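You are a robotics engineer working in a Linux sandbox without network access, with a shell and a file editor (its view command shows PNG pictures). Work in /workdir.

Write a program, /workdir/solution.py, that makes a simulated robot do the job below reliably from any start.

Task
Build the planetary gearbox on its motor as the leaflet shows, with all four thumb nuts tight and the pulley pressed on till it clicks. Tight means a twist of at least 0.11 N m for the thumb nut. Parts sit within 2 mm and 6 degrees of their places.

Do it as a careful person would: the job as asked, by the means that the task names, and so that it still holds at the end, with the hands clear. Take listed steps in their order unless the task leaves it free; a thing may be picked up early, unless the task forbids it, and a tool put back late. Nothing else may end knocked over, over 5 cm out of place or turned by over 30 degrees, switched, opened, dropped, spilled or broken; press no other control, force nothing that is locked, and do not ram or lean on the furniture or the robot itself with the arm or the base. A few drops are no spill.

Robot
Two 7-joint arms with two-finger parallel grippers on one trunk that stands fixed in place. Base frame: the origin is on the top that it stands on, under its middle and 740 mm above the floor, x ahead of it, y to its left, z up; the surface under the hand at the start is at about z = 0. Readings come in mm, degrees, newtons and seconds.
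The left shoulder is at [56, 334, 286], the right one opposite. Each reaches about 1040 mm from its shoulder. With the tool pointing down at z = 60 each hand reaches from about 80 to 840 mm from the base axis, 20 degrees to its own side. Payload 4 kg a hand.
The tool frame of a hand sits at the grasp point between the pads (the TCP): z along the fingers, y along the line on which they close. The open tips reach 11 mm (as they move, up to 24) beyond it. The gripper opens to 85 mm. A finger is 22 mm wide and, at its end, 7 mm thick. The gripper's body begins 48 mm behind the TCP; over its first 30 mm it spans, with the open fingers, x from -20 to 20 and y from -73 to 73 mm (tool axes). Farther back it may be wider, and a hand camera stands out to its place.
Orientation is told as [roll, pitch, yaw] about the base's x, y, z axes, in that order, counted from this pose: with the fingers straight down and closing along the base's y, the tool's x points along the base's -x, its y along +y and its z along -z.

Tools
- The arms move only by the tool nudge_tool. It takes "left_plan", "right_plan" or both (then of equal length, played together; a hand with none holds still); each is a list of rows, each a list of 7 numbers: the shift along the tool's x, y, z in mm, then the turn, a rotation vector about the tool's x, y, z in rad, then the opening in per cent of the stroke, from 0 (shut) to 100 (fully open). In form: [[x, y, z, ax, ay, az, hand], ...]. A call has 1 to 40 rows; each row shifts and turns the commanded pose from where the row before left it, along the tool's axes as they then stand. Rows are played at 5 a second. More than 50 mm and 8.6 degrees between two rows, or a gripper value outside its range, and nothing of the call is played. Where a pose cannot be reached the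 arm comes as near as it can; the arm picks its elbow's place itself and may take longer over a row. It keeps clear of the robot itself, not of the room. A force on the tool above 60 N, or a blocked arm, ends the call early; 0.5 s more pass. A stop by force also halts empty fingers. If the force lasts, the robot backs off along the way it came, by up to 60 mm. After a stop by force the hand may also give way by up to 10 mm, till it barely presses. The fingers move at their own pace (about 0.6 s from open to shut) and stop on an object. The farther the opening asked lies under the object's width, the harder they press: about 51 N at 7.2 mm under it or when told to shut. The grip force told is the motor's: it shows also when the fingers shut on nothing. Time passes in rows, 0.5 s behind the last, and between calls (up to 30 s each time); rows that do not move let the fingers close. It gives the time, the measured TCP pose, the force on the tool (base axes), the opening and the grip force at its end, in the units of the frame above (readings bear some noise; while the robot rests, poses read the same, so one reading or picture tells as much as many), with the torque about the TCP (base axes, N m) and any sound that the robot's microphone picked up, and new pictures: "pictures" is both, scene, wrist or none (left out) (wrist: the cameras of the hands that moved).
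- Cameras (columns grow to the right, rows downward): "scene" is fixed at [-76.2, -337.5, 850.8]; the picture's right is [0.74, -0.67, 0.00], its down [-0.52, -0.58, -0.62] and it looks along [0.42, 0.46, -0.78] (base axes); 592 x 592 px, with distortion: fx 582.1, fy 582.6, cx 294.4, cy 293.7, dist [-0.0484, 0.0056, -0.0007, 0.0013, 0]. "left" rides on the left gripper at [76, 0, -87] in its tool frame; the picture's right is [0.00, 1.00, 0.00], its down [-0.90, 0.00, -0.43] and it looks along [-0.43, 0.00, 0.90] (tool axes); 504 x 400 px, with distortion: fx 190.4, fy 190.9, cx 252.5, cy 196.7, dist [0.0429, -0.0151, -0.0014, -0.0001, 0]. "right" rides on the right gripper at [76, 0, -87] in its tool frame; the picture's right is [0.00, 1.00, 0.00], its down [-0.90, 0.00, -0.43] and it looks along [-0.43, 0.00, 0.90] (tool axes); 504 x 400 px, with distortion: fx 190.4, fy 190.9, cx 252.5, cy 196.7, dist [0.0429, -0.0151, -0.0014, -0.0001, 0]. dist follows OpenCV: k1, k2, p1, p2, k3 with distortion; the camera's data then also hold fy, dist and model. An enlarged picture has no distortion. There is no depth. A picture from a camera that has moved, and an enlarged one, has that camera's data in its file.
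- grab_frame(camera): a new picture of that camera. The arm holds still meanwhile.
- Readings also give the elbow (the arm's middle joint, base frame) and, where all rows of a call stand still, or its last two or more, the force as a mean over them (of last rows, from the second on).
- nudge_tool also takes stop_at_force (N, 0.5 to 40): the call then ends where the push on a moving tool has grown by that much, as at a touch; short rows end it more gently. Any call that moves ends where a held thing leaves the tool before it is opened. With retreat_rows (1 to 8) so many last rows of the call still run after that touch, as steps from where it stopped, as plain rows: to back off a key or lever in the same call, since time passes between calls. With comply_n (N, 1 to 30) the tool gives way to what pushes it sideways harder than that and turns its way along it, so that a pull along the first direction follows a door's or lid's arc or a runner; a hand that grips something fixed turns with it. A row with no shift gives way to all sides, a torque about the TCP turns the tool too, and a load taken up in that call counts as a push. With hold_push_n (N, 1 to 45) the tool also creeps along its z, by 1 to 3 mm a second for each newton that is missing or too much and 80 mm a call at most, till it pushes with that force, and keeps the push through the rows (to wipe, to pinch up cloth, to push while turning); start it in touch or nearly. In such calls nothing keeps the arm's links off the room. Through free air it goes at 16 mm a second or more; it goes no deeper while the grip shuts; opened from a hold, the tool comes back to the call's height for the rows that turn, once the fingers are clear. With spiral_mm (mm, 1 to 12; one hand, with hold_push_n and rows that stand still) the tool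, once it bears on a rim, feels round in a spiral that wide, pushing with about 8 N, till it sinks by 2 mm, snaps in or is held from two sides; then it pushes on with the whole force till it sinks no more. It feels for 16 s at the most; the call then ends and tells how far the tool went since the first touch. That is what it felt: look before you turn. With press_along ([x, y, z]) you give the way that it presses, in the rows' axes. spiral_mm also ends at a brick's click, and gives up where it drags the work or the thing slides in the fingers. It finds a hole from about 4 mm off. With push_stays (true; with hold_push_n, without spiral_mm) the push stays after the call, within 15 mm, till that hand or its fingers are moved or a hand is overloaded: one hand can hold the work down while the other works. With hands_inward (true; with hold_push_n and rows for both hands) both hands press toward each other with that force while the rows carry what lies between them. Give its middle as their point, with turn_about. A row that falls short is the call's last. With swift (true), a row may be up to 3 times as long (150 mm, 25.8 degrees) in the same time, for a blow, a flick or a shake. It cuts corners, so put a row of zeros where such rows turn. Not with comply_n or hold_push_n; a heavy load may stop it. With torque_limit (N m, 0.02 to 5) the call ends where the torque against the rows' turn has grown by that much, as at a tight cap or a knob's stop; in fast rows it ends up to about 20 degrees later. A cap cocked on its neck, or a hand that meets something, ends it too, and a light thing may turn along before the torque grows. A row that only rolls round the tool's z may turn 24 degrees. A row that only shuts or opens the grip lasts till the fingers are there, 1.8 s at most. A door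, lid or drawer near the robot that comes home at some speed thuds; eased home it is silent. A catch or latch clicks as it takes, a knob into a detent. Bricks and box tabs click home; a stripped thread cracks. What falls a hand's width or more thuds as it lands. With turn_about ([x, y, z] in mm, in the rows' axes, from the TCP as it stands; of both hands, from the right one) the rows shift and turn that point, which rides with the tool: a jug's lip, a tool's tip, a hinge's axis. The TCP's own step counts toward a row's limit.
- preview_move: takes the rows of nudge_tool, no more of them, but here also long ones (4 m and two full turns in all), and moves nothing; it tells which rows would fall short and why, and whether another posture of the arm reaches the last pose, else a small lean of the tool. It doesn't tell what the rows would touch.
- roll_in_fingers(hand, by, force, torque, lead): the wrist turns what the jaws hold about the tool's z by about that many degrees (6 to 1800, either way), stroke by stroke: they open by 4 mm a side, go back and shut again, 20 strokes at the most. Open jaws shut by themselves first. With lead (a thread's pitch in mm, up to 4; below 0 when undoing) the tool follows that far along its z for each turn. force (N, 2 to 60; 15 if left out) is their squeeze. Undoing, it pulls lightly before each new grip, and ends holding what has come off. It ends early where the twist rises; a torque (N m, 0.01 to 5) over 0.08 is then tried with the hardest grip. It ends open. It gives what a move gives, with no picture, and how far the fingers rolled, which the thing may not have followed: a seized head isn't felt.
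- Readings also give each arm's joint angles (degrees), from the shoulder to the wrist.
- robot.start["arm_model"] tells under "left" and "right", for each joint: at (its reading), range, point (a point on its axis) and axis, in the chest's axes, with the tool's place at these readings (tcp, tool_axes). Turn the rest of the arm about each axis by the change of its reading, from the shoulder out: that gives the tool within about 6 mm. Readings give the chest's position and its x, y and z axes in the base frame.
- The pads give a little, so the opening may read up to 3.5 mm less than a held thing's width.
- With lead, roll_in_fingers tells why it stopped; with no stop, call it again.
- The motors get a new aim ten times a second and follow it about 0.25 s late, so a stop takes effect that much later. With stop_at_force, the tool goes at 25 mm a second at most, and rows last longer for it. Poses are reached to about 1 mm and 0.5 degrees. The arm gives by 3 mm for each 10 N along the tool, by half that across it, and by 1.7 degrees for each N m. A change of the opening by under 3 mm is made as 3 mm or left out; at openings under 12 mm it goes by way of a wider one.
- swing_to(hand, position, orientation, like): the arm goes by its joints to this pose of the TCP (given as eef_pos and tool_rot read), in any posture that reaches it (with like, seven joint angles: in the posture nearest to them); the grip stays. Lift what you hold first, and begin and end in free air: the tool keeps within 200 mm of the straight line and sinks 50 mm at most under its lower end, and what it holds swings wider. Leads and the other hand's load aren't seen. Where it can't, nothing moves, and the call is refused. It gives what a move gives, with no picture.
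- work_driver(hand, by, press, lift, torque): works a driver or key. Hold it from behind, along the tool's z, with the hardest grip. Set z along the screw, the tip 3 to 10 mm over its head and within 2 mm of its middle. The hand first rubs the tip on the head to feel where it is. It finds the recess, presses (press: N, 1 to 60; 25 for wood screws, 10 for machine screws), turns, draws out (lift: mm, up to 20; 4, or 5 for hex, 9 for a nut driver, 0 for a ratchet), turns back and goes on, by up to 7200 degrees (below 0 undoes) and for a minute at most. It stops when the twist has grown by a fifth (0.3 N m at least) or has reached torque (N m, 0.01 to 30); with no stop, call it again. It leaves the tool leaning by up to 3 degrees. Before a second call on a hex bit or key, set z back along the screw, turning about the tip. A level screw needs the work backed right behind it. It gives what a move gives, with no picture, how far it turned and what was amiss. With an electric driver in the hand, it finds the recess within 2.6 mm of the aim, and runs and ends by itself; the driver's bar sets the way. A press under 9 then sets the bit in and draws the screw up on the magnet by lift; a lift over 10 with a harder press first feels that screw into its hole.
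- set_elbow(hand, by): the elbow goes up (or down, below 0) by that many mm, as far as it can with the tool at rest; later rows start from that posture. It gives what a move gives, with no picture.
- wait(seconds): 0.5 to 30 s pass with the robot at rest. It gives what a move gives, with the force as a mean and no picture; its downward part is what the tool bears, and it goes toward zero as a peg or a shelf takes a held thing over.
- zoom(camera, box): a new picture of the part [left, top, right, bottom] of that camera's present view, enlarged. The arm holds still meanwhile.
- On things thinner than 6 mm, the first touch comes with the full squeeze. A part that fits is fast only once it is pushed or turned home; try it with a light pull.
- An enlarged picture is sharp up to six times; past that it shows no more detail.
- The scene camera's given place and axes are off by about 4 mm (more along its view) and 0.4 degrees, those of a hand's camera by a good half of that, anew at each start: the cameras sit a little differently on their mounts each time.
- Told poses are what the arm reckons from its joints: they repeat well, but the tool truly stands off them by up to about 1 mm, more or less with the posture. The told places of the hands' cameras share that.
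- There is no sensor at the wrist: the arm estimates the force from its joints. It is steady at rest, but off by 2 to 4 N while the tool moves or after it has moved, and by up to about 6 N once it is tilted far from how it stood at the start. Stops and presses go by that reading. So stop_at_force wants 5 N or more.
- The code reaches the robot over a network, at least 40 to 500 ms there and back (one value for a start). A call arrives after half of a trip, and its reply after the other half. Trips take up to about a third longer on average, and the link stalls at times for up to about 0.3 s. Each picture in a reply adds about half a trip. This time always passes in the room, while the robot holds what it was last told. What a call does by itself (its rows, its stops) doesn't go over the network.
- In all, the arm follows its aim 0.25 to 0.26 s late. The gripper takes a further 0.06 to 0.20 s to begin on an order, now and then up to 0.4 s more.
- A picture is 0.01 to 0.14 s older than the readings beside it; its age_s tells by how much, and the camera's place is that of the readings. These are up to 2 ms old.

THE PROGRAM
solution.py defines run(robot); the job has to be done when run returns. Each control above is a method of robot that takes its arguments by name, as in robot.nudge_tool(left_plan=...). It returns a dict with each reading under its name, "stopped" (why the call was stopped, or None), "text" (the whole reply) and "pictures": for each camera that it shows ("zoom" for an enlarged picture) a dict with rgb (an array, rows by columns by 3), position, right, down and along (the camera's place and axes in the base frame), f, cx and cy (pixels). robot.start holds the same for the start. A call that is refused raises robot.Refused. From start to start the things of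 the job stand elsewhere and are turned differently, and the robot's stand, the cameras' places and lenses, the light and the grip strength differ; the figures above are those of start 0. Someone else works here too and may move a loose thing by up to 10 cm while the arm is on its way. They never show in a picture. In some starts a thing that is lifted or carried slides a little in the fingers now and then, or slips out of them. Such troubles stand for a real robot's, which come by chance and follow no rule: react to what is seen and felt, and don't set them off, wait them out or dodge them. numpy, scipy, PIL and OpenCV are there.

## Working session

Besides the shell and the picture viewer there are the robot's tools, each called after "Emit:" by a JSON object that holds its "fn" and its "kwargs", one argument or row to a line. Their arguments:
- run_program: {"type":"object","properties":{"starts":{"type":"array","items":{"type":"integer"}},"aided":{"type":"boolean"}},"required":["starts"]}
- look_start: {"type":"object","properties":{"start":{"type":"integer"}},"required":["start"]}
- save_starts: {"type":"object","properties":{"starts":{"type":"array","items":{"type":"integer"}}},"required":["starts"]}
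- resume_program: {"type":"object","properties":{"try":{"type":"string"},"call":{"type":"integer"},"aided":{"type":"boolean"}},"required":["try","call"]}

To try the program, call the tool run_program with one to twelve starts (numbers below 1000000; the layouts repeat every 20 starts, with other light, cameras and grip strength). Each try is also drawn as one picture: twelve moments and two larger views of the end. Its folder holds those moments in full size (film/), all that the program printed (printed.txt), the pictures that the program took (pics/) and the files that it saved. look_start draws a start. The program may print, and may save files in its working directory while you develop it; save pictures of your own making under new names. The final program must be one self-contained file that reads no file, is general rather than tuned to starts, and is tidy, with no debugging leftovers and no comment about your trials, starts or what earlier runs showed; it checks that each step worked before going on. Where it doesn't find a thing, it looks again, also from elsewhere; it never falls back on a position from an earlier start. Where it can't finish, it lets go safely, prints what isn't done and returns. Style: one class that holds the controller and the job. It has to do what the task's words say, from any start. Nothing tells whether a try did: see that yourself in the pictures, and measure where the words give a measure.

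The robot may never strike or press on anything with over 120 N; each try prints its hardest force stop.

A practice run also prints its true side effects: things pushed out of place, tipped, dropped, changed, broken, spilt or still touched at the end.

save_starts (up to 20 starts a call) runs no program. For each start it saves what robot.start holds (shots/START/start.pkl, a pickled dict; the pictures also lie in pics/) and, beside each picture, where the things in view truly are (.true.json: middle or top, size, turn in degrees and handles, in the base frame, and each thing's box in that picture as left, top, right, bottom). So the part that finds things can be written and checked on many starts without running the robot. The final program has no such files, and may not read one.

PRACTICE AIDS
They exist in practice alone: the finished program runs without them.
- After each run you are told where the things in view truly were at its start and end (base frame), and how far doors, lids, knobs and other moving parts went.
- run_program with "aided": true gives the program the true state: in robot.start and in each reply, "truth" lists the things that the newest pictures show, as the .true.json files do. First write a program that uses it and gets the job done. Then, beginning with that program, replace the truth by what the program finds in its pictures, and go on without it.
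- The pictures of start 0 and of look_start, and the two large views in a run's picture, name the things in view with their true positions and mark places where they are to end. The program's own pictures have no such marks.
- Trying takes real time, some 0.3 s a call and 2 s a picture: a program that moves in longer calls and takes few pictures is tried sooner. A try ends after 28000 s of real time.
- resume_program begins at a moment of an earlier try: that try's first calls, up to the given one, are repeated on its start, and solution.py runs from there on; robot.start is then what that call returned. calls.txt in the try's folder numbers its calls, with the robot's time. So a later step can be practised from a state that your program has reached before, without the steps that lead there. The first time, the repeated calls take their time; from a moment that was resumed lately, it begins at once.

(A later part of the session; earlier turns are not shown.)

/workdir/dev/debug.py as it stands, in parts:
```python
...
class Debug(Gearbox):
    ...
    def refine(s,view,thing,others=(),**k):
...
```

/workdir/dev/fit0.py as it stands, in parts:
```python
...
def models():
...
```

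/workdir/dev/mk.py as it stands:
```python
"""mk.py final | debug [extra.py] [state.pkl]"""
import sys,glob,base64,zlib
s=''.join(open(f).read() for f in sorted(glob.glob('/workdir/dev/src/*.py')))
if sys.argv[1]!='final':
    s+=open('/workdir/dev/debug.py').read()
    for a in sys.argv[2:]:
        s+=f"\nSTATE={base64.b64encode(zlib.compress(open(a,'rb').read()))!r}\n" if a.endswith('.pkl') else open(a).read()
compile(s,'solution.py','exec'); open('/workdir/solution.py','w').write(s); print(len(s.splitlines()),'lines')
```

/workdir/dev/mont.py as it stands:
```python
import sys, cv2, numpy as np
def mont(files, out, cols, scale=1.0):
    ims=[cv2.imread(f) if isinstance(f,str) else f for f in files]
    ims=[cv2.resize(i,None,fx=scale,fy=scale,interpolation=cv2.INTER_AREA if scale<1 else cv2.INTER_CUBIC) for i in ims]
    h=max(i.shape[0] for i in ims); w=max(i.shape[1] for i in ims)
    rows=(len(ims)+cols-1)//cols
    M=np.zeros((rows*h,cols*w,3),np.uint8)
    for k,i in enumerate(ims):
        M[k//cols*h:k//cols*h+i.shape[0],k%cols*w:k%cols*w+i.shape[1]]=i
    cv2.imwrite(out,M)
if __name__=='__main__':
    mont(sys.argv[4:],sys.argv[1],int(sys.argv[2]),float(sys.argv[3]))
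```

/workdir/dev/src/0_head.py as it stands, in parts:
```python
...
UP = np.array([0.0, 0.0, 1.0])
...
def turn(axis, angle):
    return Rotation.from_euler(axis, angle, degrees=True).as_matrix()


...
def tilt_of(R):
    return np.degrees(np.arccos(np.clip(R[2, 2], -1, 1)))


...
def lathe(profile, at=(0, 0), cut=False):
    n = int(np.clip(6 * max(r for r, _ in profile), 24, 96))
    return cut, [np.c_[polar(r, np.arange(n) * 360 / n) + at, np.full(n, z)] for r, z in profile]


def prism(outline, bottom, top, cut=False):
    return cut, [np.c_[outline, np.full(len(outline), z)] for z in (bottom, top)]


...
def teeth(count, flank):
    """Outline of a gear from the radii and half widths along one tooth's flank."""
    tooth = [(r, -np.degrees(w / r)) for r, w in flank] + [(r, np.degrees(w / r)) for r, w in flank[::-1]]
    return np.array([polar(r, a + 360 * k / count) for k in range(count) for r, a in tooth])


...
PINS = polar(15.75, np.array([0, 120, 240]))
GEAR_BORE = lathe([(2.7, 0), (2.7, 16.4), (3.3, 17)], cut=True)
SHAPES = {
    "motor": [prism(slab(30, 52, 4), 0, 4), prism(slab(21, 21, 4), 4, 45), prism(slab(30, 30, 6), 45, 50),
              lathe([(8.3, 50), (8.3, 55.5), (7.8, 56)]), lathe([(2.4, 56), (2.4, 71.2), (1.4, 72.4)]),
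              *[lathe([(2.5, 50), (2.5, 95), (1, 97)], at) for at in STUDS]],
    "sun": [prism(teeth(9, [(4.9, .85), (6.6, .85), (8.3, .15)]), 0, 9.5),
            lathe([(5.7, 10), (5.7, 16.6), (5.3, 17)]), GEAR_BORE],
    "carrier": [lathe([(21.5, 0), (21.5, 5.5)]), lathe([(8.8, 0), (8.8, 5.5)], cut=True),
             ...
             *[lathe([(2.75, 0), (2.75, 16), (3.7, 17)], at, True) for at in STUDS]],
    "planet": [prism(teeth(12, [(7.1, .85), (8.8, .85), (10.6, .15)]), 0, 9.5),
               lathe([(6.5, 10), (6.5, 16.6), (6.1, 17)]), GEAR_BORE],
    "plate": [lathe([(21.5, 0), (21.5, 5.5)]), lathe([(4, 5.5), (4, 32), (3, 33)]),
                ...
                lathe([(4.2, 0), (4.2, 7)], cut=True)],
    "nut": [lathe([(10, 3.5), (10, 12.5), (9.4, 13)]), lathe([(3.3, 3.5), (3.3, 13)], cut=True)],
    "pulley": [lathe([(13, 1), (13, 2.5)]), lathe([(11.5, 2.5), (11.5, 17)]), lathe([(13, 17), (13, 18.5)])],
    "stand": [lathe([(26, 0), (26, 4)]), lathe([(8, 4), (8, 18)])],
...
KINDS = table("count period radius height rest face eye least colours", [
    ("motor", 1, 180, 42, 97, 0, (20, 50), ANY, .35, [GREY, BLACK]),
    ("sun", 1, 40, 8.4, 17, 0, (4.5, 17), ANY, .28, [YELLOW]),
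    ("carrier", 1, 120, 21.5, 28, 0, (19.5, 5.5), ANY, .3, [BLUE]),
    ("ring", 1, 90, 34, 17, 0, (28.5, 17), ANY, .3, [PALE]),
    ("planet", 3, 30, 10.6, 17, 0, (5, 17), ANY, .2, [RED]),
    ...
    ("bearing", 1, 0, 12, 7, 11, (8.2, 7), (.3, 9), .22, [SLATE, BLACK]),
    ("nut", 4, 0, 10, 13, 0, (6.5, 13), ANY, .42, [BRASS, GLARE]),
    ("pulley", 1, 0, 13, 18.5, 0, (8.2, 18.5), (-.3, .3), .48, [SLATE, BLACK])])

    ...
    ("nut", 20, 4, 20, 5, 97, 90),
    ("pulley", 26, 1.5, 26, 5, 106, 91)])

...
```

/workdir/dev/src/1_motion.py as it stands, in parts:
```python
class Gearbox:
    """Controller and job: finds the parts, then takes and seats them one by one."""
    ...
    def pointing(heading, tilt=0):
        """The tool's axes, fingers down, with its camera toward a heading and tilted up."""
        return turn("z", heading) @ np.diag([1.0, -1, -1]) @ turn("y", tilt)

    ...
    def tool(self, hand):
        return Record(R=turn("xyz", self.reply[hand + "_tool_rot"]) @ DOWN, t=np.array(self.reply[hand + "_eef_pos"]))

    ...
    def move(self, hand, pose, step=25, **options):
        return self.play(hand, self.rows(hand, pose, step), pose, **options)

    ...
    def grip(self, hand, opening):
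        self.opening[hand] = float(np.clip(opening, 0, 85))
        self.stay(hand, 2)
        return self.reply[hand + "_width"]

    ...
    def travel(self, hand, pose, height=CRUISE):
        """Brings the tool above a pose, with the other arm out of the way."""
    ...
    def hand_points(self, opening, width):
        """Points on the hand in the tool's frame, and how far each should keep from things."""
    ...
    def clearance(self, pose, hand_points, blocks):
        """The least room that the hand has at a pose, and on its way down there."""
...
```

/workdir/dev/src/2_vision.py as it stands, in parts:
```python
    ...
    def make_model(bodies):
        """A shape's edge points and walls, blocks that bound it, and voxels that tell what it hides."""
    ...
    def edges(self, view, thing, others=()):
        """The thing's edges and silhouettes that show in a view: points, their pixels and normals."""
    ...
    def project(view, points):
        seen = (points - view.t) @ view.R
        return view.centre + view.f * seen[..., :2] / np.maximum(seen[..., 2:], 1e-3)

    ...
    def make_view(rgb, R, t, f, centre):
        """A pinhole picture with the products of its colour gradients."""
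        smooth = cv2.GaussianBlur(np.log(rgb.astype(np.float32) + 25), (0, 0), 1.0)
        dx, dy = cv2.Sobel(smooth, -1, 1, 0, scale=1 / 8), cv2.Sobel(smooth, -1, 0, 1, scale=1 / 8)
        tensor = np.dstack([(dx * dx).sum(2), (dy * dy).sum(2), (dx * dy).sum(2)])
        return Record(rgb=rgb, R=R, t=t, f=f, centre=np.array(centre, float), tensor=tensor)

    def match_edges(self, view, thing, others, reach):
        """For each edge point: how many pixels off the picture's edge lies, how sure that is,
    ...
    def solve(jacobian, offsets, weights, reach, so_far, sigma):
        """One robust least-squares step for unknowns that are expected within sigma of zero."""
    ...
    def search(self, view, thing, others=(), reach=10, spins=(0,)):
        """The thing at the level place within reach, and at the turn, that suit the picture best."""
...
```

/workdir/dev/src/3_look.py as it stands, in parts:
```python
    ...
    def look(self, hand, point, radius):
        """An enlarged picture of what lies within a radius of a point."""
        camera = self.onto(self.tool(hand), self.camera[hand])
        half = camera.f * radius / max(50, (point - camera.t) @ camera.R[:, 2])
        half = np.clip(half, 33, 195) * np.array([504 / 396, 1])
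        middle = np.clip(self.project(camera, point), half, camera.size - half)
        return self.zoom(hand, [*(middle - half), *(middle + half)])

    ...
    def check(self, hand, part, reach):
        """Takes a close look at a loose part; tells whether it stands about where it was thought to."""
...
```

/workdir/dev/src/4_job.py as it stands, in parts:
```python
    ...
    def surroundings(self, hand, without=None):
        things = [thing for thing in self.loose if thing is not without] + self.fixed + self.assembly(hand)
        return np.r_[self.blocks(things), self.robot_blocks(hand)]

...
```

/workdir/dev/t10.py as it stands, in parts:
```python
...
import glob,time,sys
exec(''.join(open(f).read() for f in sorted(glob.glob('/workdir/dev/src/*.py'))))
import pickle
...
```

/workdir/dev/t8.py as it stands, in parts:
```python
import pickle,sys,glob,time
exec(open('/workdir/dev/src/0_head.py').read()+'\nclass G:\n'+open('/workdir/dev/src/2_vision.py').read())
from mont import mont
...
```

```bash
cd /workdir/runs/014_start1; cut -c1-250 log.txt; ls
```

```text
      #351 t860 nudge r [344.0, 35.4, 190.8] [-0.4, -1.1, 95.2] F[-0.8, -0.9, 0.9] w29.2/0 J[74, 28, 32, 96, -18, 60, -120]   
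plan pulley [317.91 183.47   0.02] namespace(hand='right', turned=np.int64(65), tilt=0, offset=0, direct=True, cost=np.float64(0.007501641540384469))
      #352 t868 swing r [318.1, 183.3, 190.3] [0.1, -0.2, -115.2] F[-0.4, 0.4, 2.0] w29.2/0 J[63, 41, -1, 68, 1, 71, 1]   
      #353 t870 nudge r [318.0, 183.3, 190.1] [0.1, -0.2, -115.2] F[-0.4, 0.4, 2.1] w50.0/0 J[63, 41, -1, 68, 1, 71, 1]   
check pulley [315.94 183.45   0.01] 0.00 0.72 1.00
      true pulley [316.0, 182.0, 9.0] yaw 118.00 tilt 0 [0.0, 19.0]
      #355 t872 nudge r [316.1, 183.9, 57.5] [0.1, -0.2, -115.2] F[0.3, 0.2, 1.8] w35.9/0 J[63, 50, -1, 76, 1, 54, 0]   
check pulley [316.22 183.26  -0.02] 0.00 0.58 1.00
      true pulley [316.0, 182.0, 9.0] yaw 118.00 tilt 0 [0.0, 19.0]
      #357 t874 nudge r [316.3, 183.3, 47.7] [0.1, -0.2, -115.3] F[0.3, -1.0, 1.4] w35.9/0 J[63, 51, -1, 77, 1, 52, 0]   
      #358 t876 nudge r [316.3, 183.3, 25.5] [0.1, -0.2, -115.3] F[0.1, -0.1, 1.5] w35.9/0 J[63, 53, -1, 78, 2, 50, 0] {'stop_at_force': 10}  
take pulley off [ 0.07  0.06 -0.2 ]
      #359 t879 nudge r [316.4, 183.4, 26.0] [0.1, -0.2, -114.8] F[0.1, -0.1, 1.1] w25.7/47 J[63, 53, -1, 78, 2, 50, 1]   
grip 25.70 47.30
      #360 t880 nudge r [316.5, 183.2, 45.8] [0.1, -0.2, -114.8] F[0.3, 0.7, 1.1] w25.7/47 J[63, 51, -2, 77, 2, 52, 1]   
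seat cost 0.13 heading 52.57
      #361 t883 nudge r [316.2, 183.1, 190.5] [0.1, -0.3, -114.7] F[0.5, 0.0, 0.9] w25.7/47 J[62, 41, -2, 68, 2, 71, 1]   
      #362 t885 swing r [320.4, 11.4, 190.3] [-0.1, 0.0, -127.3] F[-1.3, -1.1, 0.9] w25.7/47 J[52, 23, 0, 100, 0, 57, 0]   
      #363 t886 nudge r [320.0, 10.9, 170.6] [0.0, -0.1, -127.2] F[-0.8, -1.1, 1.5] w25.7/48 J[52, 25, 0, 102, 0, 54, 0]   
      #364 t889 nudge r [320.6, 11.4, 140.9] [0.0, -0.1, -127.2] F[-1.8, -0.6, 1.9] w25.7/47 J[52, 28, 0, 104, 0, 49, 0] {'stop_at_force': 12}  
hold pulley moved [-1.18 -0.33  0.09] tilt 0.77 spin -0.00 0.50 | free [-1.69  0.16  3.18] 1.53 0.69 | motor [0.03 0.02 0.1 ] 0.53
      #366 t891 nudge r [321.2, 11.9, 133.0] [0.4, -0.6, -127.2] F[-1.2, -0.7, 1.9] w25.7/48 J[52, 29, 0, 104, 1, 48, 0] {'stop_at_force': 12}  
   line [-0.06 -0.27 -0.03] [ 0.12 -0.12  0.23]
== state 366 over
      #367 t892 nudge r [321.2, 12.1, 131.0] [0.3, -0.6, -127.2] F[-1.8, -0.7, 3.4] w25.7/47 J[52, 29, 0, 104, 1, 48, 0]   
push 104.96 [-1.8, -0.7, 3.4] [] ["right joints allow a turn about the tool's z of", 'chest position', 'chest axes', 'truth', 'pictures']
      #368 t894 nudge r [321.2, 12.2, 131.0] [0.3, -0.6, -127.2] F[-2.6, -1.9, 8.6] w25.7/46 J[52, 29, 0, 104, 1, 48, 0]   
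push 104.96 [-2.6, -1.9, 8.6] [] ["right joints allow a turn about the tool's z of", 'chest position', 'chest axes', 'truth', 'pictures']
      #369 t895 nudge r [321.2, 12.2, 131.0] [0.3, -0.6, -127.2] F[-3.3, -2.8, 12.7] w25.7/47 J[52, 29, 0, 104, 1, 48, 0]   
push 104.96 [-3.3, -2.8, 12.7] [] ["right joints allow a turn about the tool's z of", 'chest position', 'chest axes', 'truth', 'pictures']
      #370 t896 nudge r [321.2, 12.2, 130.9] [0.3, -0.7, -127.2] F[-3.9, -3.7, 16.7] w25.7/47 J[52, 29, 0, 104, 1, 48, 0]   
push 104.87 [-3.9, -3.7, 16.7] [] ["right joints allow a turn about the tool's z of", 'chest position', 'chest axes', 'truth', 'pictures']
      #371 t898 nudge r [321.2, 12.2, 130.8] [0.4, -0.7, -127.2] F[-4.9, -5.1, 22.8] w25.7/47 J[52, 29, 0, 104, 1, 48, 0]   
push 104.77 [-4.9, -5.1, 22.8] [] ["right joints allow a turn about the tool's z of", 'chest position', 'chest axes', 'truth', 'pictures']
      true pulley [321.0, 11.0, 114.0] yaw 105.00 tilt 1 [105.0, 124.0]
      #373 t900 nudge r [321.3, 12.2, 130.8] [0.4, -0.6, -127.2] F[-1.5, -0.1, 1.8] w34.3/0 J[52, 29, 0, 104, 1, 48, 0]   
      #374 t902 nudge r [320.6, 11.8, 150.7] [0.3, -0.6, -127.2] F[-1.6, 0.2, 1.5] w34.3/0 J[52, 27, -1, 103, 1, 51, 0]   
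      #375 t904 nudge r [320.6, 11.8, 150.5] [0.4, -0.6, -127.2] F[-1.6, 0.2, 1.5] w70.5/0 J[52, 27, -1, 103, 1, 51, 0]   
      true pulley [320.0, 10.0, 101.0] yaw 98.00 tilt 0 [91.0, 110.0]
[-0.05 -0.23 89.97] 0.70
== state 376 released
      #377 t906 nudge r [320.6, 11.8, 150.4] [0.4, -0.6, -127.2] F[-1.6, 0.2, 1.5] w0.0/38 J[52, 27, -1, 103, 1, 51, 0]   
      #378 t908 nudge r [320.2, 10.5, 140.1] [0.0, -0.1, -127.3] F[-1.9, -0.1, 2.0] w0.0/38 J[52, 28, -1, 104, 0, 48, 0] {'stop_at_force': 10}  
   press 116.15 0.00 ["right joints allow a turn about the tool's z of: [240.0, -240.0]"]
      #379 t910 nudge r [320.3, 10.6, 134.0] [0.0, 0.0, -127.2] F[-1.2, 0.0, 5.6] w0.0/39 J[52, 28, -1, 105, 0, 47, 0]   
   press 110.05 3.60 ["right joints allow a turn about the tool's z of: [240.0, -240.0]"]
      #380 t912 nudge r [320.5, 11.0, 133.6] [0.0, 0.2, -127.3] F[-2.5, -2.6, 19.4] w0.0/39 J[52, 28, -1, 105, 1, 47, 0]   
   press 109.65 17.40 ["right joints allow a turn about the tool's z of: [240.0, -240.0]"]
      #381 t914 nudge r [320.8, 11.2, 133.3] [0.1, 0.2, -127.3] F[-5.4, -6.5, 35.9] w0.0/39 J[52, 28, -1, 105, 1, 47, 0]   
   press 109.35 33.90 ["right joints allow a turn about the tool's z of: [230.0, -230.0]"]
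      #382 t916 nudge r [320.6, 11.4, 132.0] [0.1, 0.1, -127.3] F[-7.4, -9.1, 46.4] w0.0/39 J[52, 28, -1, 105, 1, 47, 0]   
   press 108.05 44.40 ["right joints allow a turn about the tool's z of: [230.0, -230.0]", 'heard: snap']
      #383 t918 nudge r [320.6, 11.5, 131.9] [0.1, 0.1, -127.3] F[-8.3, -10.2, 51.3] w0.0/39 J[52, 28, -1, 105, 1, 47, 0]   
   press 107.95 49.30 ["right joints allow a turn about the tool's z of: [230.0, -230.0]"]
      #384 t919 nudge r [320.6, 11.6, 131.9] [0.1, 0.2, -127.3] F[-8.9, -11.1, 54.7] w0.0/39 J[52, 28, -1, 105, 1, 47, 0]   
   press 107.95 52.70 ["right joints allow a turn about the tool's z of: [230.0, -230.0]"]
      #385 t921 nudge r [320.5, 11.5, 132.3] [0.0, 0.0, -127.3] F[-2.0, -1.7, 19.3] w0.0/39 J[52, 28, -1, 105, 1, 47, 0]   
      #386 t922 nudge r [319.4, 9.5, 142.5] [0.0, -0.3, -127.3] F[-1.3, -0.2, 1.7] w0.0/39 J[52, 27, -1, 104, 1, 49, 0]   
      #387 t924 nudge r [319.6, 9.9, 142.3] [0.0, -0.4, -127.3] F[-1.3, -0.3, 1.6] w69.9/0 J[52, 27, -1, 104, 1, 49, 0]   
      true pulley [320.0, 10.0, 100.0] yaw 98.00 tilt 0 [90.0, 109.0]
[-0.03 -0.44 88.8 ] 0.70
== state 388 end
calls.txt
film
film.png
log.txt
pics
printed.txt
solution.py
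state_366.pkl
state_376.pkl
state_388.pkl
text.txt
v354.jpg
v354.pkl
v356.jpg
v356.pkl
v365.jpg
v365.pkl
v372.jpg
v372.pkl
v376.jpg
v376.pkl
v388.jpg
v388.pkl
```

```bash
cd /workdir/runs/014_start1; python /workdir/dev/mont.py /workdir/dev/m.png 2 1.2 v356.jpg v365.jpg v372.jpg v388.jpg; python -c "
import pickle
v=pickle.load(open('v365.pkl','rb')); print(v['rgb'].shape, v['f']); print([t for t in v['truth'] if 'pulley' in t['name']])"
```

```text
(396, 504, 3) 539.1
[{'name': 'belt pulley', 'centre': [320.0, 10.0, 124.0], 'size': [26.0, 26.0, 18.0], 'yaw': 105.0, 'tilt': 0, 'foot_top_z': [115.0, 133.0]}]
```

View /workdir/dev/m.png

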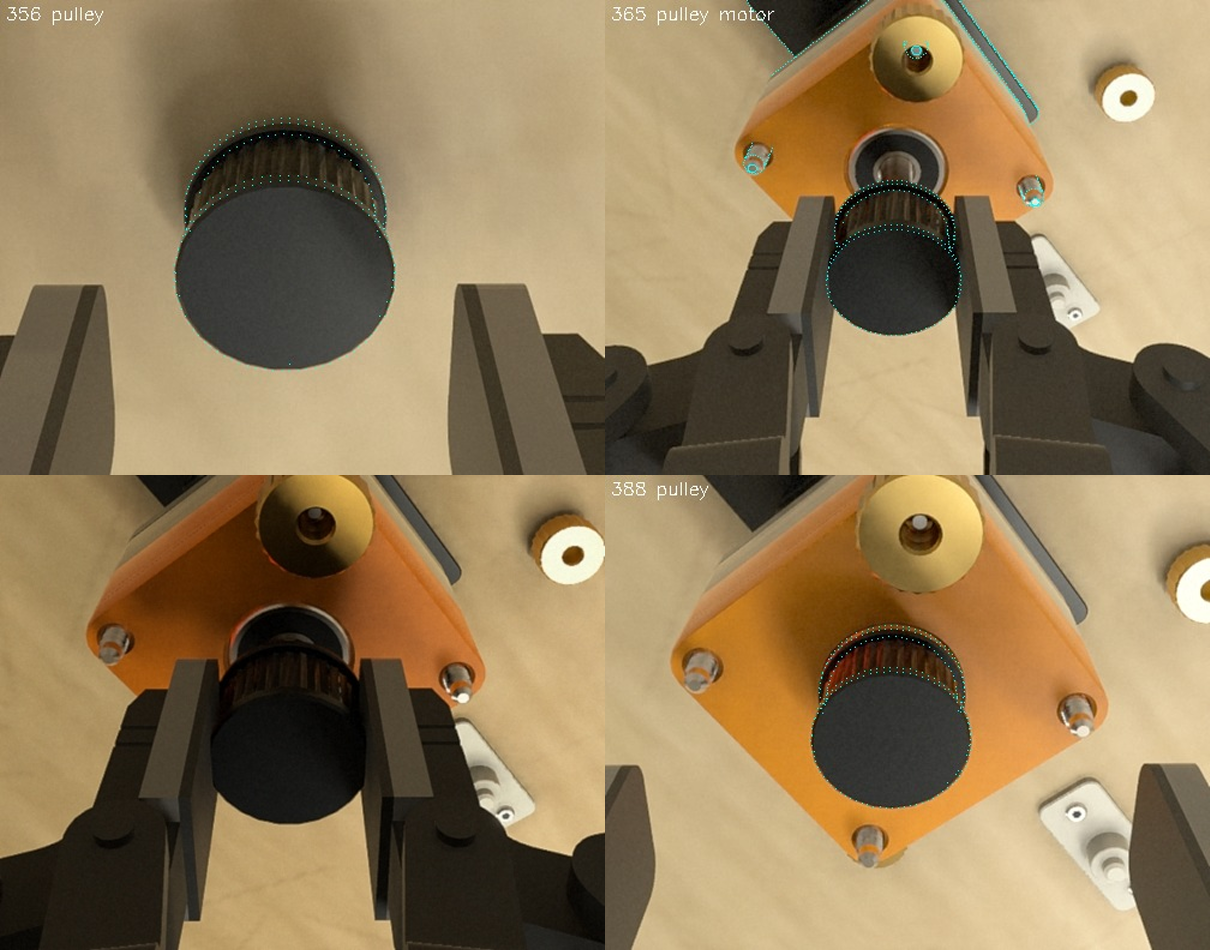

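```bash
cd /workdir/dev; ls /workdir/runs/009_start1/state*; cat > x1.py <<'EOF'
def main(g):
    h='right'; out=[]
    for name in ('pulley','nut','sun','planet','bearing','plate','carrier'):
        part=min((t for t in g.loose if t.kind==name),key=lambda t:np.linalg.norm(t.t[:2]-[400,0]))
        k=KINDS[name]
        outward=np.degrees(np.arctan2(part.t[1]+330,part.t[0]-60))
        for i,side in enumerate((-130,-45,45,130)):
            pose=Record(R=g.pointing(outward+side),t=np.r_[part.t[:2],max(part.t[2]+k.height+40,70)])
            if not g.travel(h,pose): continue
            if i==0: g.grip(h,50); g.check(h,part,12)
            if g.clearance(pose,g.hand_points(50,50),g.surroundings(h,part))<3: pose.t[2]=135
            g.move(h,pose,stop_at_force=10)
            v=g.look(h,part.t+k.height/2*UP,k.radius+10)
            out.append((name,v.n,part.t.copy(),part.R.copy()))
    pickle.dump(out,open('shapes.pkl','wb'))
EOF
grep -m1 '== state' /workdir/runs/009_start1/log.txt
```

```text
/workdir/runs/009_start1/state_124.pkl
/workdir/runs/009_start1/state_147.pkl
/workdir/runs/009_start1/state_170.pkl
/workdir/runs/009_start1/state_193.pkl
/workdir/runs/009_start1/state_216.pkl
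/workdir/runs/009_start1/state_256.pkl
/workdir/runs/009_start1/state_280.pkl
/workdir/runs/009_start1/state_38.pkl
/workdir/runs/009_start1/state_61.pkl
/workdir/runs/009_start1/state_85.pkl
== state 38 sun
```

```bash
cd /workdir/dev; python mk.py debug x1.py /workdir/runs/009_start1/state_38.pkl
```

```text
1155 lines
```

Emit:
{"fn": "resume_program", "kwargs": {
  "try": "009_start1",
  "call": 38,
  "aided": true
}}

```text
start 1: the program ran to its end; ended at 578 s after 126 calls; force stops 0; side effects: none; picture: runs/015_start1/film.png
truly, at the start (base frame, mm): sun gear middle [447.0, 148.0, 9.0], turned -102.0 degrees; planet carrier middle [207.0, -130.0, 14.0], turned -170.0 degrees; ring gear middle [154.0, -16.0, 9.0], turned -40.0 degrees; planet gear middle [376.0, 209.0, 9.0], turned 125.0 degrees; planet gear middle [416.0, 15.0, 9.0], turned -21.0 degrees; planet gear middle [317.0, 272.0, 9.0], turned -164.0 degrees; output plate middle [346.0, 105.0, 17.0], turned -82.0 degrees; gearbox cover middle [323.0, -326.0, 12.0], turned 126.0 degrees; output bearing middle [310.0, -115.0, 15.0], turned -90.0 degrees; thumb nut middle [438.0, -194.0, 7.0], turned 96.0 degrees; thumb nut middle [433.0, -118.0, 7.0], turned 144.0 degrees; thumb nut middle [379.0, -51.0, 7.0], turned -158.0 degrees; thumb nut middle [257.0, -62.0, 7.0], turned -29.0 degrees; belt pulley middle [316.0, 182.0, 9.0], turned 118.0 degrees; leaflet middle [587.0, -19.0, 133.0], turned -89.0 degrees
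truly, at the end (base frame, mm): sun gear middle [447.0, 148.0, 9.0], turned -102.0 degrees; planet carrier middle [207.0, -130.0, 14.0], turned -170.0 degrees; ring gear middle [154.0, -16.0, 9.0], turned -40.0 degrees; planet gear middle [376.0, 209.0, 9.0], turned 125.0 degrees; planet gear middle [416.0, 15.0, 9.0], turned -21.0 degrees; planet gear middle [317.0, 272.0, 9.0], turned -164.0 degrees; output plate middle [346.0, 105.0, 17.0], turned -82.0 degrees; gearbox cover middle [323.0, -326.0, 12.0], turned 126.0 degrees; output bearing middle [310.0, -115.0, 15.0], turned -90.0 degrees; thumb nut middle [438.0, -194.0, 7.0], turned 96.0 degrees; thumb nut middle [433.0, -118.0, 7.0], turned 144.0 degrees; thumb nut middle [379.0, -51.0, 7.0], turned -158.0 degrees; thumb nut middle [257.0, -62.0, 7.0], turned -29.0 degrees; belt pulley middle [316.0, 182.0, 9.0], turned 118.0 degrees; leaflet middle [587.0, -19.0, 133.0], turned -89.0 degrees
```

```bash
cd /workdir/dev; cat > lib.py <<'EOF'
import glob,time,sys,pickle
exec(''.join(open(f).read() for f in sorted(glob.glob('/workdir/dev/src/*.py'))))
from mont import mont
np.set_printoptions(precision=2,suppress=True,linewidth=200)
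def G():
    g=Gearbox.__new__(Gearbox); g.models={k:g.make_model(b) for k,b in SHAPES.items()}; g.motor=None; return g
def V(g,run,n):
    d=pickle.load(open(f'/workdir/runs/{run}/v{n:03d}.pkl','rb')); v=g.make_view(d['rgb'],d['R'],d['t'],d['f'],d['centre']); v.d=Record(**d); return v
def draw(g,v,things,others=(),k=1):
    im=cv2.resize((255*(v.rgb[:,:,::-1]/255.)**.6).astype(np.uint8),None,fx=k,fy=k,interpolation=cv2.INTER_CUBIC)
    for t in things:
        for u in g.edges(v,t,others)[1]: cv2.circle(im,tuple(np.rint((u+.5)*k-.5).astype(int)),0 if k<2 else 1,(255,255,0),-1)
    return im
EOF
cat > t11.py <<'EOF'
from lib import *
g=G(); S=pickle.load(open('/workdir/runs/015_start1/shapes.pkl','rb')); ims=[]
for name in sys.argv[1:]:
    rows=[s for s in S if s[0]==name]; vs=[V(g,'015_start1',s[1]) for s in rows]
    part=Record(kind=name,R=rows[0][3],t=rows[0][2])
    fits=[g.refine(v,g.search(v,part,v.d.fingers,3),v.d.fingers,rise=.01) for v in vs]
    part.t=np.mean([f.t for f in fits],0); part.R=fits[0].R
    print(name,part.t,[(((f.t-part.t)@v.d.tool.R)[:2].round(2).tolist(),round(f.score,2)) for f,v in zip(fits,vs)])
    # per circle radius / height corrections, jointly with the position
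    for it in range(3):
        A=[];keys={}
        for v in vs:
            P,o,w,s=g.match_edges(v,part,v.d.fingers,5)
            L=(P-part.t)@part.R; r=np.hypot(L[:,0],L[:,1]); rad=(L*[1,1,0]/r[:,None])@part.R.T
            circles=[(round(float(np.hypot(*ol[0,:2])),1),float(ol[0,2])) for c,ols in SHAPES[name] for ol in ols if np.ptp(np.hypot(ol[:,0],ol[:,1]))<.1]
            for i in range(len(P)):
                k=[c for c in circles if abs(c[0]-r[i])<.15 and abs(c[1]-L[i,2])<.05]
                k=k[0] if k else (('wall',round(r[i],1)) if any(abs(c[0]-r[i])<.15 for c in circles) else None)
                A.append((keys.setdefault(k,len(keys)),s[i,:2],s[i]@rad[i],s[i,2],o[i],w[i]))
        J=np.zeros((len(A),2+2*len(keys)))
        for i,a in enumerate(A): J[i,:2]=a[1]; J[i,2+2*a[0]:4+2*a[0]]=a[2:4]
        o=np.array([a[4] for a in A]); w=np.array([a[5] for a in A])
        x=g.solve(J,o,w,4,np.zeros(J.shape[1]),np.r_[5,5,np.ones(2*len(keys))]); part.t[:2]+=x[:2]
    for k,i in keys.items():
        m=np.array([a[0]==i for a in A]); print('   ',k,'dr,dz',x[2+2*i:4+2*i],'n',m.sum(),'w',w[m].mean().round(2),'inl',(w*(abs(o-J@x)<1))[m].mean().round(2))
    ims+= [draw(g,v,[part],v.d.fingers) for v in vs[:3]]
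mont(ims,'m.png',3,.9)
EOF
python t11.py pulley nut sun planet
```

```text
pulley [316.19 183.29   0.02] [([0.37, -0.09], np.float64(0.44)), ([-0.33, -0.06], np.float64(0.61)), ([0.57, 0.04], np.float64(0.43)), ([-0.19, -0.25], np.float64(0.61))]
    (13.0, 1.0) dr,dz [-0.05  0.63] n 169 w 0.99 inl 0.41
    (13.0, 2.5) dr,dz [-0.02  0.12] n 175 w 0.99 inl 0.52
    (11.5, 2.5) dr,dz [0.14 0.59] n 124 w 0.96 inl 0.39
    (13.0, 17.0) dr,dz [-0.05  0.31] n 187 w 0.98 inl 0.72
    (13.0, 18.5) dr,dz [-0.16 -0.94] n 312 w 0.91 inl 0.61
    ('wall', np.float64(11.5)) dr,dz [ 0.06 -0.  ] n 30 w 0.98 inl 0.26
nut [379.9  -49.66  -0.01] [([0.27, 0.07], np.float64(0.53)), ([0.37, -0.06], np.float64(0.52)), ([0.35, -0.08], np.float64(0.64)), ([0.24, -0.15], np.float64(0.54))]
    (10.0, 3.5) dr,dz [-0.15  0.44] n 116 w 0.94 inl 0.64
    (10.0, 12.5) dr,dz [-0.2  -0.99] n 240 w 0.9 inl 0.52
    (9.4, 13.0) dr,dz [-0.05 -0.66] n 240 w 0.97 inl 0.84
    (3.3, 3.5) dr,dz [ 0.26 -0.2 ] n 35 w 0.35 inl 0.15
    (3.3, 13.0) dr,dz [ 0.05 -0.64] n 96 w 0.97 inl 0.81
    ('wall', np.float64(10.0)) dr,dz [-0.1  0. ] n 43 w 0.97 inl 0.72
sun [447.28 148.78  -0.  ] [([-0.07, 0.03], np.float64(0.49)), ([-0.04, 0.19], np.float64(0.5)), ([0.12, 0.11], np.float64(0.52)), ([0.04, -0.0], np.float64(0.52))]
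    None dr,dz [-0.3   0.09] n 551 w 0.88 inl 0.5
    ('wall', np.float64(5.3)) dr,dz [-0.37  0.17] n 31 w 0.54 inl 0.28
    (5.7, 10.0) dr,dz [-0.02  0.35] n 65 w 0.91 inl 0.78
    (5.7, 16.6) dr,dz [-0.17 -0.23] n 136 w 0.97 inl 0.76
    (5.3, 17.0) dr,dz [ 0.05 -0.21] n 136 w 0.97 inl 0.72
    (2.7, 16.4) dr,dz [-0.01  0.02] n 96 w 0.99 inl 0.88
    (3.3, 17.0) dr,dz [-0.19  0.31] n 96 w 0.94 inl 0.62
    ('wall', np.float64(5.7)) dr,dz [-0.07 -0.  ] n 39 w 0.99 inl 0.61
planet [416.73  16.18  -0.01] [([0.27, 0.08], np.float64(0.49)), ([0.19, 0.15], np.float64(0.49)), ([0.44, 0.01], np.float64(0.5)), ([0.13, -0.03], np.float64(0.47))]
    None dr,dz [-0.28 -0.35] n 985 w 0.92 inl 0.49
    (6.5, 10.0) dr,dz [ 0.07 -0.06] n 74 w 0.98 inl 0.76
    (6.5, 16.6) dr,dz [-0.14 -0.4 ] n 156 w 0.97 inl 0.64
    (6.1, 17.0) dr,dz [ 0.13 -0.58] n 156 w 0.96 inl 0.67
    (2.7, 16.4) dr,dz [ 0.02 -0.34] n 96 w 0.99 inl 0.81
    (3.3, 17.0) dr,dz [-0.15 -0.15] n 96 w 0.95 inl 0.55
    ('wall', np.float64(6.5)) dr,dz [ 0.06 -0.  ] n 42 w 0.99 inl 0.57
```

View /workdir/dev/m.png

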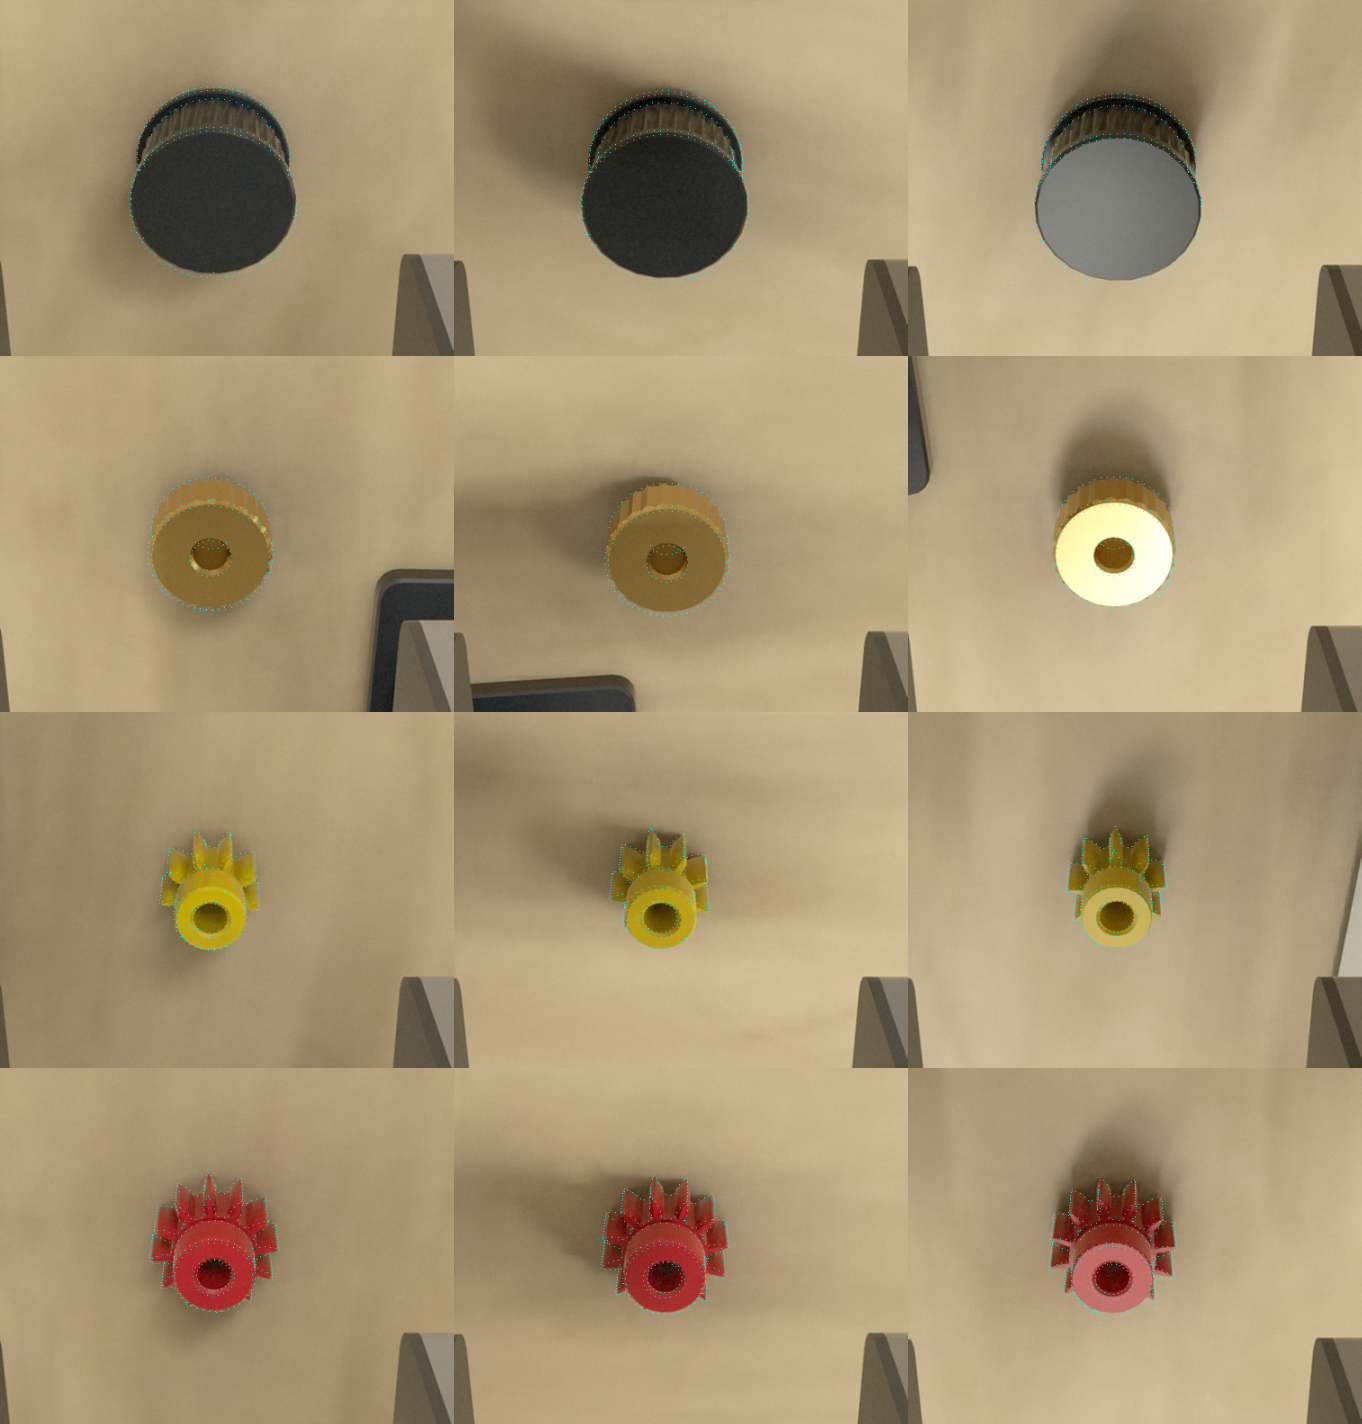

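```bash
cd /workdir/dev; cat > t12.py <<'EOF'
from lib import *
from scipy.optimize import minimize
g=G(); S=pickle.load(open('/workdir/runs/015_start1/shapes.pkl','rb')); ims=[]
B={
'pulley':(lambda p:[lathe([(p[0],p[1]),(p[0],p[2])]),lathe([(p[3],p[2]),(p[3],p[4])]),lathe([(p[0],p[4]),(p[0],p[5])])],[12.9,2,3,11.5,17,18]),
'nut':(lambda p:[lathe([(p[0],p[1]),(p[0],p[2]),(p[3],p[4])]),lathe([(p[5],p[1]),(p[5],p[4])],cut=True)],[9.85,3.9,11.7,9.3,12.4,3.3]),
'sun':(lambda p:[prism(teeth(9,[(p[0],p[1]),(p[2],p[1]),(p[3],p[4])]),p[5],p[6]),lathe([(p[7],10),(p[7],p[8]-.4),(p[7]-.4,p[8])]),lathe([(2.7,0),(2.7,p[8]-.5),(3.2,p[8])],cut=True)],[4.9,.85,6.6,8.1,.2,0,9.5,5.6,16.9]),
'planet':(lambda p:[prism(teeth(12,[(p[0],p[1]),(p[2],p[1]),(p[3],p[4])]),p[5],p[6]),lathe([(p[7],10),(p[7],p[8]-.4),(p[7]-.4,p[8])]),lathe([(2.7,0),(2.7,p[8]-.5),(3.2,p[8])],cut=True)],[7.1,.85,8.8,10.4,.2,0,9.5,6.5,16.7]),
}
for name in sys.argv[1:]:
    rows=[s for s in S if s[0]==name]; vs=[V(g,'015_start1',s[1]) for s in rows]
    part=Record(kind=name,R=rows[0][3],t=rows[0][2]); f,p=B[name]; p=np.array(p,float)
    g.models[name]=g.make_model(f(p))
    fits=[g.refine(v,g.search(v,part,v.d.fingers,3),v.d.fingers,rise=.01) for v in vs]
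    part.t=np.mean([f.t for f in fits],0); part.R=fits[0].R
    def score(p):
        g.models[name]=g.make_model(f(p[:-3])); q=Record(kind=name,R=turn('z',3*p[-1])@part.R,t=part.t+[*p[-3:-1],0]); s=0
        for v in vs:
            P,o,w,_=g.match_edges(v,q,(),3); s+=np.mean(w*np.exp(-o**2/2/.8**2))
        return s/len(vs)
    p=np.r_[p,0,0,0]; best=score(p); print(name,best)
    for step in(.3,.2,.1,.1):
        for i in range(len(p)):
            for sg in(1,-1):
                while True:
                    q=p.copy(); q[i]+=sg*step; s=score(q)
                    if s>best+.001: best,p=s,q
                    else: break
    print(name,round(best,3),p); score(p); part=Record(kind=name,R=turn('z',3*p[-1])@part.R,t=part.t+[*p[-3:-1],0])
    for v in vs:
        a=g.refine(v,part,(),rise=.01); b=g.refine(v,a,(),rise=5,lean=3); print('    ',(a.t-part.t)@v.d.tool.R,a.score.round(2),(b.t-part.t)@v.d.tool.R,tilt_of(b.R).round(1))
    for v in vs[1:3]:
        c=g.project(v,part.t+[0,0,9]).astype(int); im=draw(g,v,[part],k=3); ims.append(im[3*c[1]-340:3*c[1]+360,3*c[0]-320:3*c[0]+320])
mont(ims,'m.png',4,.6)
EOF
time python t12.py pulley nut sun planet
```

```text
pulley 0.4120282880822628
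pulley 0.445 [12.9  2.   2.5 11.4 17.2 18.   0.1  0.   0.1]
     [ 0.15 -0.03 -0.  ] 0.63 [ 0.16 -0.09 -0.24] 0.5
     [-0.13 -0.08 -0.  ] 0.68 [-0.06 -0.1  -0.32] 0.6
     [ 0.1  -0.04 -0.  ] 0.55 [ 0.22 -0.02 -0.49] 0.6
     [ 0.24 -0.24 -0.  ] 0.61 [ 0.24 -0.27 -0.15] 0.5
nut 0.5776709578035113
nut 0.615 [ 9.85  4.   11.4   9.3  12.3   3.3   0.    0.   -0.1 ]
     [-0.06 -0.01 -0.  ] 0.75 [ 0.26 -0.   -0.48] 0.4
     [ 0.04 -0.05 -0.  ] 0.79 [ 0.25 -0.1  -0.28] 0.4
     [ 0.04 -0.08 -0.  ] 0.82 [ 0.52 -0.05 -0.87] 0.2
     [-0.04 -0.18 -0.  ] 0.75 [ 0.48 -0.13 -0.86] 0.4
sun 0.4653593269512911
sun 0.53 [ 5.5   1.15  6.3   8.    0.1   0.5   9.8   5.6  16.9   0.    0.    0.2 ]
     [-0.08 -0.02  0.  ] 0.66 [-0.13 -0.07 -0.26] 0.8
     [-0.08  0.12  0.  ] 0.66 [ 0.11  0.08 -0.22] 0.4
     [0.07 0.1  0.  ] 0.69 [ 0.44  0.11 -1.04] 0.7
     [0.02 0.04 0.  ] 0.71 [-0.3   0.09  0.36] 0.6
planet 0.4522342073870077
planet 0.544 [ 7.1   0.55  9.   10.3   0.2  -0.3   9.3   6.6  16.4   0.    0.    0.  ]
     [-0.01  0.07 -0.  ] 0.7 [-0.13  0.05  0.42] 0.4
     [-0.08  0.12  0.  ] 0.68 [-0.11  0.08  0.48] 0.9
     [ 0.11 -0.04 -0.  ] 0.77 [ 0.2  -0.05 -0.02] 0.3
     [-0.15 -0.03  0.  ] 0.66 [-0.15 -0.01  0.43] 0.9<string>:396: RuntimeWarning: invalid value encountered in divide

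real	0m6.419s
user	0m6.295s
sys	0m0.203s
```

View /workdir/dev/m.png

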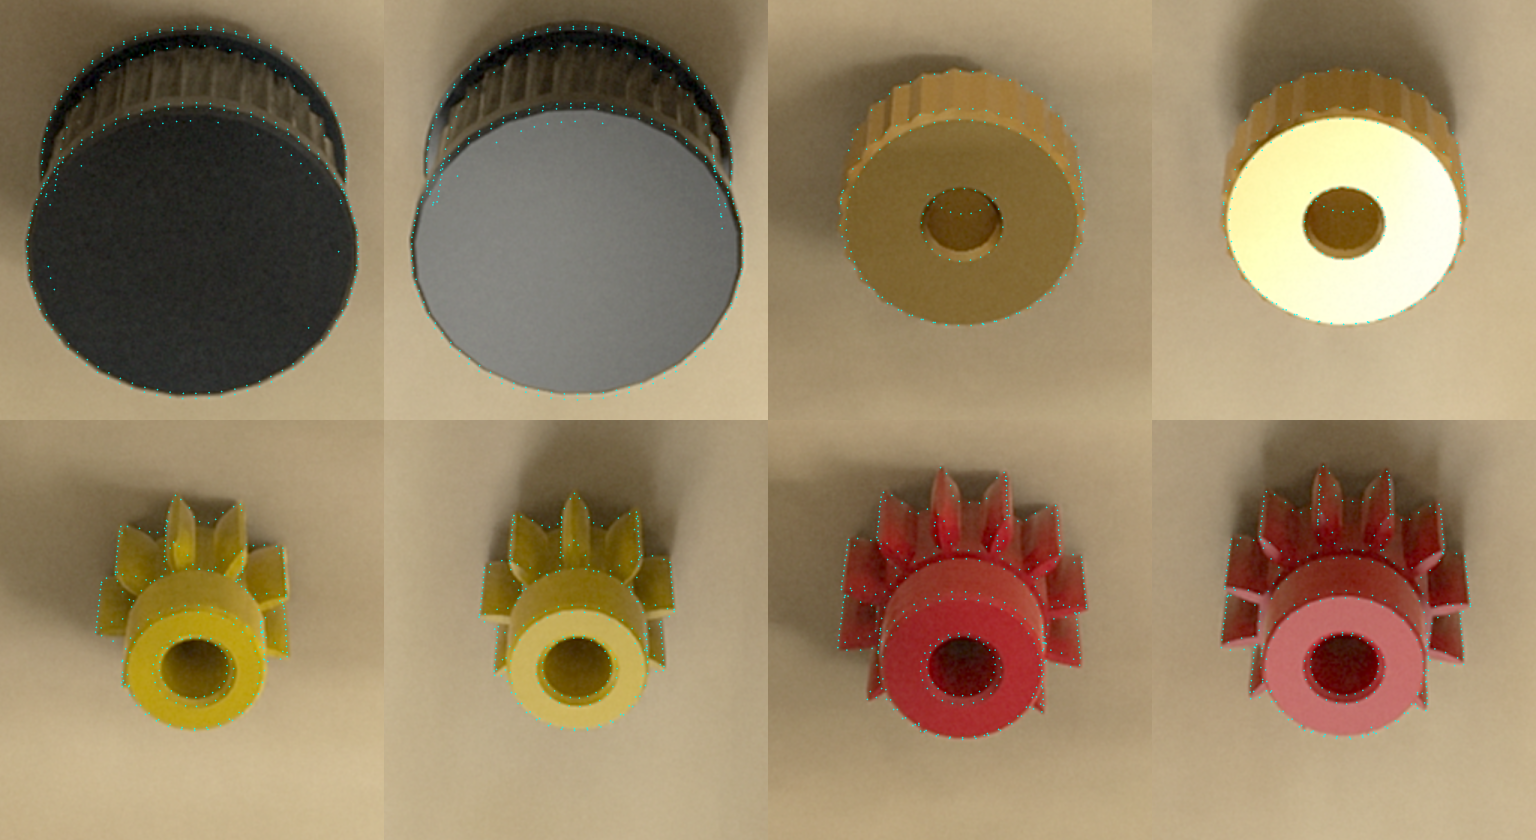

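```bash
cd /workdir/dev; python - <<'EOF'
import re
p='src/0_head.py'; s=open(p).read()
s=s.replace('''GEAR_BORE = lathe([(2.7, 0), (2.7, 16.4), (3.3, 17)], cut=True)''','''GEAR_BORE = lathe([(2.7, 0), (2.7, 16.3), (3.2, 16.8)], cut=True)''')
s=s.replace('''[prism(teeth(9, [(4.9, .85), (6.6, .85), (8.3, .15)]), 0, 9.5),
            lathe([(5.7, 10), (5.7, 16.6), (5.3, 17)]), GEAR_BORE]''','''[prism(teeth(9, [(5.2, 1), (6.4, 1), (8, .15)]), .2, 9.6),
            lathe([(5.6, 10), (5.6, 16.4), (5.2, 16.8)]), GEAR_BORE]''')
s=s.replace('''[prism(teeth(12, [(7.1, .85), (8.8, .85), (10.6, .15)]), 0, 9.5),
               lathe([(6.5, 10), (6.5, 16.6), (6.1, 17)]), GEAR_BORE]''','''[prism(teeth(12, [(7.1, .6), (9, .6), (10.3, .2)]), 0, 9.6),
               lathe([(6.55, 10), (6.55, 16.4), (6.15, 16.8)]), GEAR_BORE]''')
s=s.replace('''[lathe([(10, 3.5), (10, 12.5), (9.4, 13)]), lathe([(3.3, 3.5), (3.3, 13)], cut=True)]''','''[lathe([(9.85, 4), (9.85, 11.6), (9.3, 12.5)]), lathe([(3.3, 4), (3.3, 12.5)], cut=True)]''')
s=s.replace('''[lathe([(13, 1), (13, 2.5)]), lathe([(11.5, 2.5), (11.5, 17)]), lathe([(13, 17), (13, 18.5)])]''','''[lathe([(12.9, 2.1), (12.9, 2.8)]), lathe([(11.4, 2.8), (11.4, 17.3)]),
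               lathe([(12.9, 17.3), (12.9, 18.1)])]''')
s=s.replace('("nut", 4, 0, 10, 13, 0, (6.5, 13)','("nut", 4, 0, 10, 12.5, 0, (6.5, 12.5)').replace('("pulley", 1, 0, 13, 18.5, 0, (8.2, 18.5)','("pulley", 1, 0, 13, 18.1, 0, (8.2, 18.1)').replace('("pulley", 26, 1.5, 26, 5, 106, 91)','("pulley", 26, 1.5, 26, 5, 106, 90)')
open(p,'w').write(s)
EOF
grep found /workdir/runs/009_start1/log.txt; ls /workdir/runs/009_start1/v0[01]*.jpg; cat > t13.py <<'EOF'
from lib import *
import os
g=G(); ims=[]
for n in range(1,16):
    if not os.path.exists(f'/workdir/runs/009_start1/v{n:03d}.pkl'): continue
    v=V(g,'009_start1',n)
    for P in ([250,-505,6],[438,-194,6],[447,148,6]):
        u=g.project(v,np.array(P,float)).astype(int)
        if 0<u[0]<504 and 0<u[1]<v.rgb.shape[0]:
            im=cv2.copyMakeBorder(v.rgb[:,:,::-1],60,60,60,60,0)[u[1]:u[1]+120,u[0]:u[0]+120]; ims.append(cv2.resize(im,None,fx=4,fy=4,interpolation=cv2.INTER_CUBIC)); print(n,P,u,v.rgb[u[1],u[0]])
mont(ims,'m.png',3,1)
EOF
python t13.py
```

```text
found cover[320, -320]0.79 nut[436, -189]0.77 nut[240, -503]0.77 plate[348, 106]0.82 carrier[208, -131]0.74 planet[418, 16]0.65 planet[377, 209]0.56 planet[318, 272]0.49 ring[155, -17]0.77 pulley[318, 183]0.98 nut[435, -117]0.91 nut[381, -50]0.89 nut[259, -62]0.85 sun[449, 149]0.60 bearing[311, -116]0.43
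/workdir/runs/009_start1/v004.jpg
/workdir/runs/009_start1/v005.jpg
/workdir/runs/009_start1/v006.jpg
/workdir/runs/009_start1/v007.jpg
/workdir/runs/009_start1/v009.jpg
/workdir/runs/009_start1/v010.jpg
/workdir/runs/009_start1/v011.jpg
/workdir/runs/009_start1/v012.jpg
/workdir/runs/009_start1/v016.jpg
/workdir/runs/009_start1/v019.jpg
4 [250, -505, 6] [303 368] [100  71  14]
5 [438, -194, 6] [453 134] [255 255 163]
5 [447, 148, 6] [ 22 121] [119  89   0]
6 [250, -505, 6] [372  55] [97 66  6]
9 [447, 148, 6] [102 122] [253 205  77]
```

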